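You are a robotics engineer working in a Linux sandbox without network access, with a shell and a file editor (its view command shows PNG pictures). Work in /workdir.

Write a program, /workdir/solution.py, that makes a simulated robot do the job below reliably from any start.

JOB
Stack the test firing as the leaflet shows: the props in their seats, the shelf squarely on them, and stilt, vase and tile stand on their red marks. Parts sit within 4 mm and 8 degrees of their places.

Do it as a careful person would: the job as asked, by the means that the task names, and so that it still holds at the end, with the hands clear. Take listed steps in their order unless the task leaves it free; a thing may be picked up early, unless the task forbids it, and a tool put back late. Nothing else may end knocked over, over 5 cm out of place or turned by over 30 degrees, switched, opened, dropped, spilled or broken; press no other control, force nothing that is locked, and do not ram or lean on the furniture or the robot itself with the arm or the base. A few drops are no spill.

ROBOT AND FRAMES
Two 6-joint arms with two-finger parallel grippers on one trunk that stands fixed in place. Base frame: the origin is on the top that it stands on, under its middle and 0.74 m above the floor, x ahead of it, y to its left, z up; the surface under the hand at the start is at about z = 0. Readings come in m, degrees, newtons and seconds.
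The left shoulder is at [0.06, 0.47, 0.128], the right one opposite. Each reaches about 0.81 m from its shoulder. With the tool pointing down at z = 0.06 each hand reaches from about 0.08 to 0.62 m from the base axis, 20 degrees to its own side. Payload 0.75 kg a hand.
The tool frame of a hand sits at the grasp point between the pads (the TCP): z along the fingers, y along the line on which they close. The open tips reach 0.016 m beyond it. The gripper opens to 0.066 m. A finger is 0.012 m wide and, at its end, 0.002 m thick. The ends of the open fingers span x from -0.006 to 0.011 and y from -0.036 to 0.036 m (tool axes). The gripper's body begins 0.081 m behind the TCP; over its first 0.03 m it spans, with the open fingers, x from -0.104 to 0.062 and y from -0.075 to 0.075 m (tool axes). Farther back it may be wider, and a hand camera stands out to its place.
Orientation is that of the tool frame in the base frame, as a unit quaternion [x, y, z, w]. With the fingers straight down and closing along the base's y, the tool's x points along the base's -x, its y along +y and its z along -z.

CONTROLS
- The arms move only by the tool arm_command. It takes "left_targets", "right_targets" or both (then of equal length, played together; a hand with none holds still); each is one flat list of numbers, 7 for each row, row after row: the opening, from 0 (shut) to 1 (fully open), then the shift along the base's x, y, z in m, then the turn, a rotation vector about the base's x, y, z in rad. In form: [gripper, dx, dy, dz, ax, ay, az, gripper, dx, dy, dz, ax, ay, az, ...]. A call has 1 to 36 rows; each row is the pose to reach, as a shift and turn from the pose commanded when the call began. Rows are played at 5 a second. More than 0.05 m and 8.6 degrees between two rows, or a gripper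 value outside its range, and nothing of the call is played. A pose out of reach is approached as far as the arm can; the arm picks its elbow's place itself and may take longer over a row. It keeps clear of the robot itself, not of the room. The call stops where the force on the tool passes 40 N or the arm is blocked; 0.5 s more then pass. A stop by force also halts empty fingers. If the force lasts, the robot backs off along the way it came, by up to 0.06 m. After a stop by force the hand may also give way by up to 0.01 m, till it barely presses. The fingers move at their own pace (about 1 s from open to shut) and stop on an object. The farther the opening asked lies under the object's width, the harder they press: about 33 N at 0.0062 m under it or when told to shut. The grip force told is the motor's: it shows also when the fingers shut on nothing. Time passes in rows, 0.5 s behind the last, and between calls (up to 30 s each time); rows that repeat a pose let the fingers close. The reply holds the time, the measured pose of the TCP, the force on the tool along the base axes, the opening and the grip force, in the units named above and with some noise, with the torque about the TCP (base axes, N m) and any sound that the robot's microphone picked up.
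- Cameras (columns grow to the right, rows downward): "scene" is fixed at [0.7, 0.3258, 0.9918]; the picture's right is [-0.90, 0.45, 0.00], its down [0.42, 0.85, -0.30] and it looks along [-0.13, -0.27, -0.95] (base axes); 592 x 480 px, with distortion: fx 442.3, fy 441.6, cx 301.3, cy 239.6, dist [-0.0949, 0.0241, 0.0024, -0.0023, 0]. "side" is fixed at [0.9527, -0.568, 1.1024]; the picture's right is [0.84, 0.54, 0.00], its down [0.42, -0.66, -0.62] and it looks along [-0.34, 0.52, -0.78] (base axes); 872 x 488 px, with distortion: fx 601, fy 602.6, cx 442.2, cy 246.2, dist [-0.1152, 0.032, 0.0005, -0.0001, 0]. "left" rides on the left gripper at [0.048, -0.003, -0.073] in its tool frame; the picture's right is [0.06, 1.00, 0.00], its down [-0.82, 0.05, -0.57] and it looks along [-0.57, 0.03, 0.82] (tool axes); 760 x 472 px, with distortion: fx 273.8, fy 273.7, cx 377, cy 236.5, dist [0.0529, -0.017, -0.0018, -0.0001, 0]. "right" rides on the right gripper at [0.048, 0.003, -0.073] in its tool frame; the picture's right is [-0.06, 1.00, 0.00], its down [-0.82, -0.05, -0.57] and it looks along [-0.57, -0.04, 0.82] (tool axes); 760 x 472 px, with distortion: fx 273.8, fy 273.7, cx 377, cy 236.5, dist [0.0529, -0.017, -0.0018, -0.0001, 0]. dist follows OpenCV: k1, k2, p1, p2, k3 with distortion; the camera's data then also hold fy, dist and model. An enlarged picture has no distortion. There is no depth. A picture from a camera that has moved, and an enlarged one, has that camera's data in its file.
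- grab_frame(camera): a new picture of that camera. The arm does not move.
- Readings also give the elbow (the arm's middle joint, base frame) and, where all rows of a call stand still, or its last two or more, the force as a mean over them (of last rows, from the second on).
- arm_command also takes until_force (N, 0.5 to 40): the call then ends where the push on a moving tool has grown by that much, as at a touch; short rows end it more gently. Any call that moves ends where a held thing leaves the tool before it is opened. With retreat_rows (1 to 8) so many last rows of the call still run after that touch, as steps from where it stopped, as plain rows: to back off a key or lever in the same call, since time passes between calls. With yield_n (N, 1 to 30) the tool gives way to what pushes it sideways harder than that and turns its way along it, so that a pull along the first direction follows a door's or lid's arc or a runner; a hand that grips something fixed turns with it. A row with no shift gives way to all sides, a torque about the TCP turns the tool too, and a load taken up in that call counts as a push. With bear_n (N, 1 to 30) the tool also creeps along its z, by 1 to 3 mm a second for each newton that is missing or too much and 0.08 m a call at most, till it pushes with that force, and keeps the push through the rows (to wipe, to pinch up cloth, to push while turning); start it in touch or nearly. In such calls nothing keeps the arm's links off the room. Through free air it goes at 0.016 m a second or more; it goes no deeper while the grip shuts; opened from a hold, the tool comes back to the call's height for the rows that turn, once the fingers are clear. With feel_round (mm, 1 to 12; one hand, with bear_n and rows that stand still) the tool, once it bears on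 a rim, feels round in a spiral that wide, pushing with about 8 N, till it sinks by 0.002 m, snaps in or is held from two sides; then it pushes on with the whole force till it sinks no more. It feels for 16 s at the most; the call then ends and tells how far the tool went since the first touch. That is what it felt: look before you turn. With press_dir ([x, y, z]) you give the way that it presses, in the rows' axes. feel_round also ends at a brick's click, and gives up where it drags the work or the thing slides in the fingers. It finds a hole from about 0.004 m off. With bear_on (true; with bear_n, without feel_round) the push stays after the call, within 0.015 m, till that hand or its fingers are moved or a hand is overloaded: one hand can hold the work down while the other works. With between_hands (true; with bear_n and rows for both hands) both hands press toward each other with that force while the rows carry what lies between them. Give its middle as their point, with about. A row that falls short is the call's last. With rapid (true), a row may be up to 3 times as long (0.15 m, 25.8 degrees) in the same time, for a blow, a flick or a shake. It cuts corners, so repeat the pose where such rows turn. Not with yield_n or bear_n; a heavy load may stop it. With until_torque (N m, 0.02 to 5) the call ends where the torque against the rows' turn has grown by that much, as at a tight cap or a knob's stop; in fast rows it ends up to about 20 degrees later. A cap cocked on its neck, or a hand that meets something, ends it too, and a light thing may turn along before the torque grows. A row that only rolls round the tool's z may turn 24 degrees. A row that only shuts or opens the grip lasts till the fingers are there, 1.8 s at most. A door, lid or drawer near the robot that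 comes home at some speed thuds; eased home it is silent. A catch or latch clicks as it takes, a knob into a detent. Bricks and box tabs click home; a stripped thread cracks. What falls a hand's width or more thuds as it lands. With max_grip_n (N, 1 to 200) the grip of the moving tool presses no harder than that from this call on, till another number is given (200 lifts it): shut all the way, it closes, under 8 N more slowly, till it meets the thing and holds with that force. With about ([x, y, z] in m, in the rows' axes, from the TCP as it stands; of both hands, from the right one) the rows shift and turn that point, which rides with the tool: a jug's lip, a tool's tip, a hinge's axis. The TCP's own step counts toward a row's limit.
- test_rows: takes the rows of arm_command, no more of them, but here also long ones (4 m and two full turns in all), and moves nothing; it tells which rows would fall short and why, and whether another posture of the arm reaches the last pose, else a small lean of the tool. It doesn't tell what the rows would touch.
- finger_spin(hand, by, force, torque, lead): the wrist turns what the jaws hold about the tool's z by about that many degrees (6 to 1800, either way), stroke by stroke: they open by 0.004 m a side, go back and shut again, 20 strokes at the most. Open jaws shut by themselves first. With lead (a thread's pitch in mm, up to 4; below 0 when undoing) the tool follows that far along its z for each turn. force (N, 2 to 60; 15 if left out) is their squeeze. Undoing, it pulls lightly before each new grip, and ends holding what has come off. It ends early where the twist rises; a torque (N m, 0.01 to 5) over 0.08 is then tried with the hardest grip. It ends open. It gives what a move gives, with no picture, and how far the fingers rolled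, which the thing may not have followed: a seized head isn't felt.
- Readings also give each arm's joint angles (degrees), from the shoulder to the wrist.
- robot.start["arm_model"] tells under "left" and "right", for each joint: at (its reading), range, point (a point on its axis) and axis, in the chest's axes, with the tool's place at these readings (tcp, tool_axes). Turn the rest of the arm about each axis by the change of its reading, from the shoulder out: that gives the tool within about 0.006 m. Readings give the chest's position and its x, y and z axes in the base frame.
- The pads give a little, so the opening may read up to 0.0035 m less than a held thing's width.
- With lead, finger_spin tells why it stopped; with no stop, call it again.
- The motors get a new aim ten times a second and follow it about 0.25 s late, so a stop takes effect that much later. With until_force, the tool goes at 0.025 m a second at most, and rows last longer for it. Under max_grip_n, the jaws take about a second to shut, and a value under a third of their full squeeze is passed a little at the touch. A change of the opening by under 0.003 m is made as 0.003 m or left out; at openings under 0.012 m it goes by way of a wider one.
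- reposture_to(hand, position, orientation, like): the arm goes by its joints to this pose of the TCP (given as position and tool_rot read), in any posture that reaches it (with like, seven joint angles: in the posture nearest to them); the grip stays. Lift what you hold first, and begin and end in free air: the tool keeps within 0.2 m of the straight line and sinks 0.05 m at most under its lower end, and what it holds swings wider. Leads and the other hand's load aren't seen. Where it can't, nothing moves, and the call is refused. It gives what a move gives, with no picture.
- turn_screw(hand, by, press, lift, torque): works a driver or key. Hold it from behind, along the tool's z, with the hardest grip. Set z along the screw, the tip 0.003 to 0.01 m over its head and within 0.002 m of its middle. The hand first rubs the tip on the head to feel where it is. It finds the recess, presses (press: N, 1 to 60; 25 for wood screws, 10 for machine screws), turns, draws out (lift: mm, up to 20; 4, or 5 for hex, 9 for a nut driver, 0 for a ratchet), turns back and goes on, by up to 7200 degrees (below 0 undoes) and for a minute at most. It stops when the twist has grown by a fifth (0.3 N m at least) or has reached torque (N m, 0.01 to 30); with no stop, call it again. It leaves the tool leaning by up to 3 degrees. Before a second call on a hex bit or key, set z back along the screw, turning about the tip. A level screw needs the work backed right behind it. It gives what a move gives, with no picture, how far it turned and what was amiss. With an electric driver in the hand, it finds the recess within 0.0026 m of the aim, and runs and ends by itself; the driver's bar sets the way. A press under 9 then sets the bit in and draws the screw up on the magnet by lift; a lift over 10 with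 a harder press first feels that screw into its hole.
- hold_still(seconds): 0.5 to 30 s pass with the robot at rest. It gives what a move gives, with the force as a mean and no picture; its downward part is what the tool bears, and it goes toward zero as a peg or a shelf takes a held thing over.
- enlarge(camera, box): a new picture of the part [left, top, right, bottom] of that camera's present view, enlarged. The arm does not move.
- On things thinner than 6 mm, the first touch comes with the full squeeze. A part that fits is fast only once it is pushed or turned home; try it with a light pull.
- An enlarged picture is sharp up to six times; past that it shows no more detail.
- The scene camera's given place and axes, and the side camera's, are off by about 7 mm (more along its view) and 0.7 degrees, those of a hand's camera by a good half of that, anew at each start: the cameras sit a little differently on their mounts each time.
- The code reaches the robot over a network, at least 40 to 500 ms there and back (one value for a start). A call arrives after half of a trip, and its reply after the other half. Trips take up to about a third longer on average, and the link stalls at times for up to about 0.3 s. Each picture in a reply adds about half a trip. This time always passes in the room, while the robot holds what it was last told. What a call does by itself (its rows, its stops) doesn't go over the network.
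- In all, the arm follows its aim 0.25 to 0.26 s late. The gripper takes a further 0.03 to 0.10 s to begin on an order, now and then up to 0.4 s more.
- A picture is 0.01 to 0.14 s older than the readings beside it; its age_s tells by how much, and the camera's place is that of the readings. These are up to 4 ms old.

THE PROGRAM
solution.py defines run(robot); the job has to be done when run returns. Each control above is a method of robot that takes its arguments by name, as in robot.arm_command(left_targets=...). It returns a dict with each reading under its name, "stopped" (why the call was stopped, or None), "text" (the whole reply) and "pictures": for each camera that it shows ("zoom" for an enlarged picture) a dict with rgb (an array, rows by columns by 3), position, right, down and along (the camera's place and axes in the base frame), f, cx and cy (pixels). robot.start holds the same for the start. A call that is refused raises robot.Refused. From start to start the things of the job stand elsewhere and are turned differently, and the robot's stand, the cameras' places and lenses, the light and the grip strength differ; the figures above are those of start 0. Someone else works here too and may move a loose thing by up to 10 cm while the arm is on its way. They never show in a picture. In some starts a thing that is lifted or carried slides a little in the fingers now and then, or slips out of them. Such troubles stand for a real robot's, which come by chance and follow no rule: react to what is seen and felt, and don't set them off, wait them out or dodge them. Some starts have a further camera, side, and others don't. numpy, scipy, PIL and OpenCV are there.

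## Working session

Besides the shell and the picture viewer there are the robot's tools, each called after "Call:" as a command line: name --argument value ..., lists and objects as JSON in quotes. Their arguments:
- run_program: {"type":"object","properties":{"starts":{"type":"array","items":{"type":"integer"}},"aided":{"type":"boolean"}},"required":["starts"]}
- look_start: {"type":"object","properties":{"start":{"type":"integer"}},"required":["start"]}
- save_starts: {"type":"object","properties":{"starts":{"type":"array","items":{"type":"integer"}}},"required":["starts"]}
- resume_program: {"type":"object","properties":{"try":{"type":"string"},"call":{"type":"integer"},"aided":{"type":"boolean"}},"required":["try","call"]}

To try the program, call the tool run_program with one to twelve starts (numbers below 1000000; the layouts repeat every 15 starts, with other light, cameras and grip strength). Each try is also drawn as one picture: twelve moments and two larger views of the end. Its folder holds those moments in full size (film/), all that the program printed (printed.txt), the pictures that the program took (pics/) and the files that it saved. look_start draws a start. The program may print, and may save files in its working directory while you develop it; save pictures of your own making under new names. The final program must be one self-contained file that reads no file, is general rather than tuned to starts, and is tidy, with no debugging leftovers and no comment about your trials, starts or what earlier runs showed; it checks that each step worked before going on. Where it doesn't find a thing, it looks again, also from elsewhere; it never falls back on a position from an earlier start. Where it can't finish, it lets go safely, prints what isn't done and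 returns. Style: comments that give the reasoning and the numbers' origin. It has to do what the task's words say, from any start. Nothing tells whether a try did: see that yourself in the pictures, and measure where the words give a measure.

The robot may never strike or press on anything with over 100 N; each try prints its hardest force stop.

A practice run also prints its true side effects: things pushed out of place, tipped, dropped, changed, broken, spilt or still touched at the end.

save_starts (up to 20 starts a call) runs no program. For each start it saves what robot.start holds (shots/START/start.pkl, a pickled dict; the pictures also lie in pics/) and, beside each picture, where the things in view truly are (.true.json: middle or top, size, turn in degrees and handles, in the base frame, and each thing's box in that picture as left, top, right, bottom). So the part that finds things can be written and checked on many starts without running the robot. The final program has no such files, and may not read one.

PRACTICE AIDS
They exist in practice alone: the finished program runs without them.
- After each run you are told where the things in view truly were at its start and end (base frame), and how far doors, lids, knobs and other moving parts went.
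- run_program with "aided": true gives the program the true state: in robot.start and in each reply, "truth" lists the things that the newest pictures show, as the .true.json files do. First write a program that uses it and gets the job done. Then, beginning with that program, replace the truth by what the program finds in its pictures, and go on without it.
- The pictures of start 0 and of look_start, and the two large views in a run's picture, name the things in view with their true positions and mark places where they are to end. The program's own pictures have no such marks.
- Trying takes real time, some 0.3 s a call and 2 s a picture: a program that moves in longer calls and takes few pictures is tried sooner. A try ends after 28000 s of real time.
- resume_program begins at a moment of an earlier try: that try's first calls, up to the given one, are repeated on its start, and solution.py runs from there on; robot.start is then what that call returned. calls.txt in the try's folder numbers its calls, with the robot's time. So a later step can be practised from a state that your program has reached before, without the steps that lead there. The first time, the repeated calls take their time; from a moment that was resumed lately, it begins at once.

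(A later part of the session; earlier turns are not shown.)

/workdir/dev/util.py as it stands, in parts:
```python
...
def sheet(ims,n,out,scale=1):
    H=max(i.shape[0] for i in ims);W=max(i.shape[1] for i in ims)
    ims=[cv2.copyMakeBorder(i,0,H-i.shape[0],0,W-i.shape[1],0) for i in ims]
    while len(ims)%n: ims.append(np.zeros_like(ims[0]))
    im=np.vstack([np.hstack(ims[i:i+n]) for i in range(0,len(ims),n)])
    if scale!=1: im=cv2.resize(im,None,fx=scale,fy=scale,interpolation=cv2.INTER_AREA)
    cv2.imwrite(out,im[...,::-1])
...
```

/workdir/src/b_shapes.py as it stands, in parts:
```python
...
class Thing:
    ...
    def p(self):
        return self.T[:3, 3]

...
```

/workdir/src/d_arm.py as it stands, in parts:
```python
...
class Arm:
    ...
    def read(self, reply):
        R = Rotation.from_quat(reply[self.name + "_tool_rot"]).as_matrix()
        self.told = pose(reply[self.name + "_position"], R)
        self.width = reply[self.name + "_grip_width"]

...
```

```bash
cd /workdir; for f in dev/ld.py dev/aid.py dev/truth.py dev/trace.py dev/mk.sh dev/util.py dev/show.py dev/show2.py dev/t25.py dev/tr.sh dev/c.sh dev/ed.py; do echo "#### $f"; cat $f; done; diff bak/src_0110/c_vision.py src/c_vision.py | head -5; ls -la runs/030_start1 runs/030_start2
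```

```text
#### dev/ld.py
import sys,pickle,time,json,glob,os
sys.path.insert(0,'/workdir/dev')
from util import *
for f in sorted(glob.glob('/workdir/src/*.py')): exec(compile(open(f).read(),f,'exec'))
np.set_printoptions(precision=2,suppress=True,linewidth=170)
U=np.r_[[MM]*3,[DEG]*3]
def true_world(dy=0):
    P=[('table',(.455,.09,0)),('board',(.455,.09,0)),('slab',(.435,.09,.012)),('shelf',(.4,.325,.042)),('prop',(.54,-.205,.012)),('prop',(.528,-.143,.012)),('prop',(.54,-.081,.012)),('stilt',(.54,.25,.012)),('bowl',(.54,.345,.012)),('vase',(.385,-.2,.012)),('stand',(.457,-.11,.012)),('blue tile',(.37,-.06,.017)),('green tile',(.37,-.12,.017))]
    return [Thing(n,pose(np.add(p,(0,dy,0))) if n!='table' else pose()) for n,p in P]
def overlay(view,camera,scale=1):
    im=cv2.resize(view.picture.rgb,None,fx=scale,fy=scale,interpolation=cv2.INTER_CUBIC)
    _,px,n=view.place(camera); m=view.misses(camera) if hasattr(view,'found') else np.zeros(len(px))
    w=getattr(view,'weight',np.ones(len(px)))
    for p,mm,ww,nn in zip(px,m,w,n):
        c=(0,255,0) if abs(mm)<1.3 and ww>0.1 else ((255,0,0) if ww>0.1 else (0,120,255))
        q=((p+0.5)*scale-0.5)
        cv2.circle(im,tuple((q*16).astype(int)),14,c,-1,cv2.LINE_AA,4)
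    return im
def tool_of(r,h): return pose(r[h+'_position'],Rotation.from_quat(r[h+'_tool_rot']).as_matrix())
def log(run): return {e['name']:e for e in pickle.load(open(f'/workdir/runs/{run}/log.pkl','rb'))}
exec(open('/workdir/dev/truth.py').read())
_start=pickle.load(open('/workdir/shots/3/start.pkl','rb'))
def looks(run): return pickle.load(open(f'/workdir/runs/{run}/looks.pkl','rb'))
def pic_of(st): return {**st['pic'],'rgb':cv2.imdecode(st['pic']['rgb'],1)[...,::-1].copy()}
def rebuild(st):
    class R:
        start=_start
        def grab_frame(camera): return {'pictures':{camera:pic_of(st)}}
    b=Bench(R); b.things=[Thing(n,T.copy(),d,None,r) for n,T,d,r in st['things']]
    h=Hand(R,st['hand'],b); h.error,h.error_cov,h.told,h.width,h.mount,h.grasp=st['error'].copy(),st['cov'].copy(),h.forward(st['q']),st['width'],st['mount'],st['grasp']
    h.gripped=st.get('gripped',h.grasp)
    h.held=next((t for t in b.things if t.rides),None)
    return h
#### dev/aid.py
SCENES=[]
def _pack(p): return {**p,'rgb':cv2.imencode('.jpg',p['rgb'][...,::-1],[1,95])[1]}
def _survey(b):
    r=b.robot.grab_frame(camera='scene'); rec=dict(pic=_pack(r['pictures']['scene']),truth=truth_list(r),zooms=[])
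    if not b.things: b.things[:]=truth_things(b.robot.start)
    rec['things']=[(t.name,t.T.copy()) for t in b.things]
    pic=Picture(r['pictures']['scene']); board=b.named('board')[0]
    for y in (-0.2,0,0.2):
        u,v=pic.pixels(apply(inv(pic.told),board.p+(0,y,0.03))); u=int(np.clip(u-99,0,592-198)); v=int(np.clip(v-80,0,480-160))
        rec['zooms'].append(_pack(b.robot.enlarge(camera='scene',box=[u,v,u+198,v+160])['pictures']['zoom']))
    SCENES.append(rec); pickle.dump(SCENES,open('scenes.pkl','wb'))
    free=[t for t in b.things if t.name not in('table','board','leaflet','slab')]; moved=[]
    for x in rec['truth']:
        c=[t for t in free if t.name.split()[-1]==NAMES[x['name']]]
        if not c: continue
        t=min(c,key=lambda t:norm(t.middle-x['centre']))
        if norm(t.middle-x['centre'])<0.004 and x['tilt']<10: free.remove(t)
        else: moved.append(x)
    for x in moved:
        c=[t for t in free if t.name.split()[-1]==NAMES[x['name']]]
        t=min(c,key=lambda t:norm(t.middle-x['centre'])); free.remove(t)
        print('SURVEY moved',t.name,t.middle/MM,'->',np.array(x['centre'])/MM,'yaw',x['yaw'],'tilt',x['tilt']); say('SURVEY moved',t.name)
        if x['tilt']>10: raise SystemError('lying')
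        t.T=pose((*x['centre'][:2],x['foot_top_z'][0]),rot_z((x['yaw']-90)*DEG)); t.doubt=STANDING
    if free: print('SURVEY unseen',[t.name for t in free if t.name not in('stilt','bowl','prop')] or '') if any(t.name not in('stilt','bowl','prop') for t in free) else None
Bench.survey=_survey
#### dev/truth.py
import pickle,time
np.set_printoptions(precision=2,suppress=True,linewidth=170)
U=np.r_[[MM]*3,[DEG]*3]
NAMES={'kiln prop':'prop','crown stilt':'stilt','glazed tea bowl':'bowl','slotted kiln shelf':'shelf','glazed bud vase':'vase','tile stand':'stand','dipped test tile':'tile','test firing leaflet':'leaflet','kiln floor slab':'slab','kiln ware board':'board'}
def truth_list(r):
    t=r.get('truth'); return t['things'] if isinstance(t,dict) else t
def truth_things(r):
    W=[Thing('table',pose())]; tiles=['blue tile','green tile']
    for t in sorted(truth_list(r),key=lambda t:-t['centre'][1]):
        n=NAMES[t['name']]; T=pose((*t['centre'][:2],t['foot_top_z'][0]),rot_z((t['yaw']-90)*DEG))
        if n=='tile': n=tiles.pop(0)
        if n=='leaflet': T=T@pose((0.0965,0,0),LEAFLET_SLANT)
        W.append(Thing(n,T,None if n in('leaflet','slab','board') else STANDING))
    return W
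#### dev/trace.py
# development only: tracing
import traceback,zlib,sys
LOG=[]; OUT=open('trace.txt','w')
def say(*a): print(*a,file=OUT,flush=True)
class Spy:
    def __init__(s,r): s.r=r; s.start=r.start; s.Refused=r.Refused; s.last=r.start; s.n=0; s.t=0; s.truth=None
    def watch(s):
        old=s.__dict__.setdefault('old',{})
        for n in {t['name'] for t in s.truth}:
            now=[t for t in s.truth if t['name']==n]; seen=old.setdefault(n,[])
            for t in now:
                c=np.array(t['centre'])
                if not seen or min(norm(c-x) for x in seen)>0.003:
                    if s.t>20 and not (FOCUS[0] and FOCUS[0].rides and NAMES[n]==FOCUS[0].name.split()[-1]): say(f"  TRUE-MOVE {n} {c} yaw {t['yaw']} tilt {t['tilt']} t {s.t:.0f}")
                    seen.append(c)
    def __getattr__(s,k):
        f=getattr(s.r,k)
        def g(**kw):
            s.last=f(**kw); s.n+=1; s.t=s.last.get('time',s.t)
            if 'left_wrist_force' in s.last: s.read=s.last
            if s.last.get('truth'): s.truth=truth_list(s.last); s.watch()
            if s.last.get('stopped'): say('STOPPED',s.last['text'][:300])
            return s.last
        return g
def true_of(spy,thing):
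    ts=[t for t in spy.truth or [] if NAMES[t['name']]==thing.name.split()[-1]]
    if not ts: return ''
    t=min(ts,key=lambda t:norm(t['centre']-thing.middle))
    return f"est-true {(thing.middle-t['centre'])/MM} yaw {wrap(yaw_of(thing.T)-(t['yaw']-90)*DEG,thing.shape.period or 1e-9)/DEG:.1f} tilt {t['tilt']}"
_look=Hand.look
def look(h,*a,**k):
    st=dict(n=h.robot.n+1,hand=h.name,error=h.error.copy(),cov=h.error_cov.copy(),q=h.q.copy(),width=h.width,mount=h.mount,sought=h.bench.things.index(a[0]) if a else None,grasp=h.grasp,gripped=h.gripped,things=[(t.name,t.T.copy(),t.doubt,t.rides) for t in h.bench.things])
    before=h.tool; g0=h.grasp; t0=time.process_time(); fit=None
    try:
        fit=_look(h,*a,**k); return fit
    finally:
        pic=dict(h.robot.last['pictures'][h.name]); pic['rgb']=cv2.imencode('.jpg',pic['rgb'][...,::-1],[1,93])[1]; st['pic']=pic; st['truth']=h.robot.truth; LOG.append(st)
        f=h.held or FOCUS[0]
        say(f"  look#{len(LOG)-1} t{h.robot.t:.0f} {h.name[0]} sh {fit.share if fit else 0:.2f} corr {step_between(before,h.tool)/U} cpu {time.process_time()-t0:.1f}",
            f"| {f.name} {f.points} {f.share:.2f} p {f.p/MM} lean {lean_of(f.T)/DEG:.1f} {true_of(h.robot,f)}" if f else '', f"dg {step_between(g0,h.grasp)/U}" if h.held else '',
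            'LOW '+' '.join(f'{t.name}:{t.points}:{t.share:.2f}' for t in h.bench.watched if t.points>=20 and t.share<0.45) if any(t.points>=20 and t.share<0.45 for t in h.bench.watched) else '')
Hand.look=look; FOCUS=[None]
def traced(cls,name,text):
    f=getattr(cls,name)
    def g(s,*a,**k):
        pre=text(s,*a,**k)
        if isinstance(pre,str): say(pre)
        r=f(s,*a,**k)
        if callable(pre): say(pre())
        return r
    setattr(cls,name,g)
def force(h): return np.array(h.robot.read[h.name+'_wrist_force'])
traced(Hand,'slide',lambda h,T,*a,**k:(lambda d=step_between(h.tool,T)/U,g=h.grasp if h.held else pose():f"  slide {d[:3].round(1)} miss {(step_between(T@g,h.tool@g)/U).round(1)} Fz {force(h)[2]}"))
traced(Hand,'travel',lambda h,q,*a,**k:(lambda:f"  travel {h.name} {q/DEG} miss {step_between(h.forward(q),h.told)/U} w {h.width/MM:.1f} F {force(h)}"))
traced(Hand,'set_fingers',lambda h,w:(lambda T=h.told:f"  fingers {w/MM:.0f} -> {h.width/MM:.1f} moved {step_between(T,h.told)/U} F {force(h)}"))
def _c(j,trip,*a,**k):
    thing=FOCUS[0]=trip.thing
    return f"CARRY {thing.name} {trip.hand.name} cost {trip.cost:.1f} tilt {np.degrees(np.arctan2(-trip.grip.T[2,0],-trip.grip.T[2,2])):.0f} w {trip.grip.width/MM:.0f} call {j.robot.n} t {j.robot.t:.0f}"
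traced(Job,'carry',_c)
traced(Job,'put',lambda j,*a,**k:f' PUT call {j.robot.n}')
_run=run
def run(robot):
    spy=Spy(robot); t0=time.time()
    try: _run(spy)
    except Exception: traceback.print_exc(limit=-4,file=sys.stdout)
    finally:
        pickle.dump(LOG,open('looks.pkl','wb')); print(f'looks {len(LOG)} real {time.time()-t0:.0f} cpu {time.process_time():.0f}')
#### dev/mk.sh
#!/bin/bash
# mk.sh extra files...: solution.py = src + extras
cd /workdir; cat src/*.py "$@" > solution.py; python -c "import ast;ast.parse(open('/workdir/solution.py').read())"
#### dev/util.py
import cv2, numpy as np, pickle
def sheet(ims,n,out,scale=1):
    H=max(i.shape[0] for i in ims);W=max(i.shape[1] for i in ims)
    ims=[cv2.copyMakeBorder(i,0,H-i.shape[0],0,W-i.shape[1],0) for i in ims]
    while len(ims)%n: ims.append(np.zeros_like(ims[0]))
    im=np.vstack([np.hstack(ims[i:i+n]) for i in range(0,len(ims),n)])
    if scale!=1: im=cv2.resize(im,None,fx=scale,fy=scale,interpolation=cv2.INTER_AREA)
    cv2.imwrite(out,im[...,::-1])
def gamma(im,g): return (255*(im/255.)**g).astype(np.uint8)
def plot(series,W=800,H=260,title='',ylim=None,pts=False):
    im=np.full((H,W,3),255,np.uint8); cols=[(200,0,0),(0,0,220),(0,150,0),(200,120,0),(150,0,150),(0,150,150),(0,0,0)]
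    X=np.concatenate([np.ravel(s[0]) for s in series]);Y=np.concatenate([np.ravel(s[1]) for s in series])
    x0,x1=X.min(),X.max(); y0,y1=ylim or (Y.min(),Y.max())
    f=lambda x,y:np.c_[45+(np.array(x)-x0)/(x1-x0+1e-12)*(W-55),H-20-(np.array(y)-y0)/(y1-y0+1e-12)*(H-40)].round().astype(np.int32)
    for y in np.linspace(y0,y1,5):
        a=f([x0,x1],[y,y]); cv2.line(im,tuple(a[0]),tuple(a[1]),(220,220,220)); cv2.putText(im,f'{y:.3g}',(0,a[0,1]),0,0.4,(0,0,0))
    for x in np.linspace(x0,x1,6):
        a=f([x],[y0]); cv2.putText(im,f'{x:.3g}',(a[0,0]-15,H-4),0,0.4,(0,0,0))
    for k,(x,y) in enumerate(series):
        P=f(x,y)
        if not pts: cv2.polylines(im,[P],False,cols[k%7],1,cv2.LINE_AA)
        for p in P: cv2.circle(im,tuple(p),2 if pts else 1,cols[k%7],-1)
    cv2.putText(im,title,(60,14),0,0.5,(0,0,0)); return im
#### dev/show.py
exec(open('/workdir/dev/ld.py').read())
L=looks(sys.argv[1]); ims=[]; crop=os.environ.get('CROP')
for k in map(int,sys.argv[2:]):
    h=rebuild(L[k])
    try:
        f=h.look(None if L[k].get('sought') is None else h.bench.things[L[k]['sought']]); sc=2 if crop else 1; f.picture.rgb=gamma(f.picture.rgb,0.75); im=overlay(f.edges,f.camera,sc)
        if crop: a,b,c,d=[int(x)*2 for x in crop.split(',')]; im=np.ascontiguousarray(im[b:d,a:c])
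    except Trouble as e: im=pic_of(L[k])['rgb']; print(e)
    cv2.putText(im,str(k),(5,20),0,0.7,(255,255,0),2); ims.append(im)
sheet(ims,int(os.environ.get('N',3 if crop else 2)),'/workdir/v/a.png')
#### dev/show2.py
exec(open('/workdir/dev/ld.py').read())
ims=[]; a,b,c,d=[int(x) for x in os.environ.get('CROP','280,110,480,310').split(',')]; sc=int(os.environ.get('SC',2))
for arg in sys.argv[1:]:
    run,k=arg.split(':'); st=looks(run)[int(k)]; h=rebuild(st)
    f=h.look(None if st.get('sought') is None else h.bench.things[st['sought']])
    f.picture.rgb=gamma(f.picture.rgb,0.75)
    e=Edges(f.picture,f.camera,list(f.seen.values()),[f.seen[t] for t in h.bench.watched]); e.search(f.camera,3)
    im=overlay(e,f.camera,sc); im=np.ascontiguousarray(im[b*sc:d*sc,a*sc:c*sc]); cv2.putText(im,arg[3:],(5,20),0,0.6,(255,255,0),2); ims.append(im)
sheet(ims,int(os.environ.get('N',3)),'/workdir/v/a.png')
#### dev/t25.py
# replay looks: share, cpu, shift of things
exec(open('/workdir/dev/ld.py').read())
L=looks(sys.argv[1])
for k in eval(sys.argv[2]):
    h=rebuild(L[k]); T0={t:t.T for t in h.bench.watched}; t0=time.process_time(); b=h.tool
    try: f=h.look()
    except Trouble as e: print(k,e); continue
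    print(k,'%.2f cpu %.1f'%(f.share,time.process_time()-t0),(step_between(b,h.tool)/U).round(1),' '.join(f'{t.name}:{t.share:.2f}:{norm(t.p-T0[t][:3,3])/MM:.1f}' for t in h.bench.watched if t.points>=20 and (t.share<0.6 or norm(t.p-T0[t][:3,3])>0.7*MM)))
#### dev/tr.sh
#!/bin/bash
# tr.sh RUN_start from-pattern [count]
awk -v p="$2" '$0~p{f=1} f' /workdir/runs/$1/trace.txt | head -${3:-40} | sed -E 's/ cpu [0-9.]+//; s/corr \[[^]]*\]//; s/ p \[[^]]*\]//; s/  +/ /g; s/\[ /[/g' | cut -c1-${4:-190}
#### dev/c.sh
#!/bin/bash
sed -E 's/ cpu [0-9.]+//; s/ p \[[^]]*\]//; s/  +/ /g; s/\[ /[/g; s/ tilt [0-9]+ dg.*\]//; s/(\.[0-9])[0-9]+/\1/g' | cut -c1-${1:-170}
#### dev/ed.py
def sub(path,a,b):
    s=open(path).read(); assert s.count(a)==1,(path,a[:60],s.count(a)); open(path,'w').write(s.replace(a,b))
def between(path,a,b,new):
    s=open(path).read(); assert s.count(a)==1,(path,a[:60],s.count(a)); i=s.index(a); j=s.index(b,i+1) if b else len(s); open(path,'w').write(s[:i]+new+s[j:])
58a59,63
> # A picture, the pose expected of its camera, that pose's covariance, and balls
> # (x, y, z, radius) round the robot, which may hide things.
> View = collections.namedtuple("View", "picture camera cov balls", defaults=[np.zeros((0, 4))])
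> 
runs/030_start1:
total 12748
drwxr-xr-x  4 agent agent    4096 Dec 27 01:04 .
drwxr-xr-x 59 agent agent    4096 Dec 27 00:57 ..
-rw-r--r--  1 agent agent    7089 Jan  1  1970 calls.txt
drwxr-xr-x  2 agent agent    4096 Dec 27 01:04 film
-rw-r--r--  1 agent agent 1169543 Jan  1  1970 film.png
-rw-r--r--  1 agent agent 8431700 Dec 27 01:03 looks.pkl
drwxr-xr-x  2 agent agent   12288 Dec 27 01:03 pics
-rw-r--r--  1 agent agent     595 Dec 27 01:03 printed.txt
-rw-r--r--  1 agent agent 3303952 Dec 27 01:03 scenes.pkl
-rw-r--r--  1 agent agent   69115 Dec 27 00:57 solution.py
-rw-r--r--  1 agent agent   34362 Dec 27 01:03 trace.txt

runs/030_start2:
total 14200
drwxr-xr-x  4 agent agent    4096 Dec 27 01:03 .
drwxr-xr-x 59 agent agent    4096 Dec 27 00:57 ..
-rw-r--r--  1 agent agent    7574 Jan  1  1970 calls.txt
drwxr-xr-x  2 agent agent    4096 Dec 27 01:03 film
-rw-r--r--  1 agent agent 1166616 Jan  1  1970 film.png
-rw-r--r--  1 agent agent 8271191 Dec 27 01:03 looks.pkl
drwxr-xr-x  2 agent agent   12288 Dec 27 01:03 pics
-rw-r--r--  1 agent agent     106 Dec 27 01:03 printed.txt
-rw-r--r--  1 agent agent 4952268 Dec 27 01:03 scenes.pkl
-rw-r--r--  1 agent agent   69115 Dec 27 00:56 solution.py
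-rw-r--r--  1 agent agent   34622 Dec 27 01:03 trace.txt
```

```bash
cd /workdir; cat > /tmp/a.py <<'E'
exec(open('/workdir/dev/ld.py').read())
S=pickle.load(open('/workdir/runs/030_start2/scenes.pkl','rb'))
print(len(S))
d=lambda p:cv2.imdecode(p['rgb'],1)[...,::-1].copy()
sheet([d(S[0]['pic']),d(S[-1]['pic']),d(S[0]['zooms'][0]),d(S[-1]['zooms'][1])],2,'/workdir/v/a.png')
print({k:v for k,v in S[0]['zooms'][0].items() if k!='rgb'})
print({k:v for k,v in S[0]['pic'].items() if k!='rgb'})
E
python /tmp/a.py; cat runs/030_start2/printed.txt
```

```text
12
{'position': array([0.7 , 0.22, 1.01]), 'right': array([-0.78,  0.63,  0.  ]), 'down': array([ 0.61,  0.76, -0.22]), 'along': array([-0.14, -0.17, -0.98]), 'f': 1145.6, 'cx': 311.0, 'cy': 453.4, 'age_s': 0.103}
{'position': array([0.7 , 0.22, 1.01]), 'right': array([-0.78,  0.63,  0.  ]), 'down': array([ 0.61,  0.76, -0.22]), 'along': array([-0.14, -0.17, -0.98]), 'f': 391.6, 'cx': 301.3, 'cy': 239.6, 'fy': 391.0, 'dist': array([-0.09,  0.02,  0.  , -0.  ,  0.  ]), 'model': 'radial', 'age_s': 0.105}
SURVEY moved stilt [450.5   86.41  49.  ] -> [453.  90.  49.] yaw -150.0 tilt 0
looks 105 real 380 cpu 54
```

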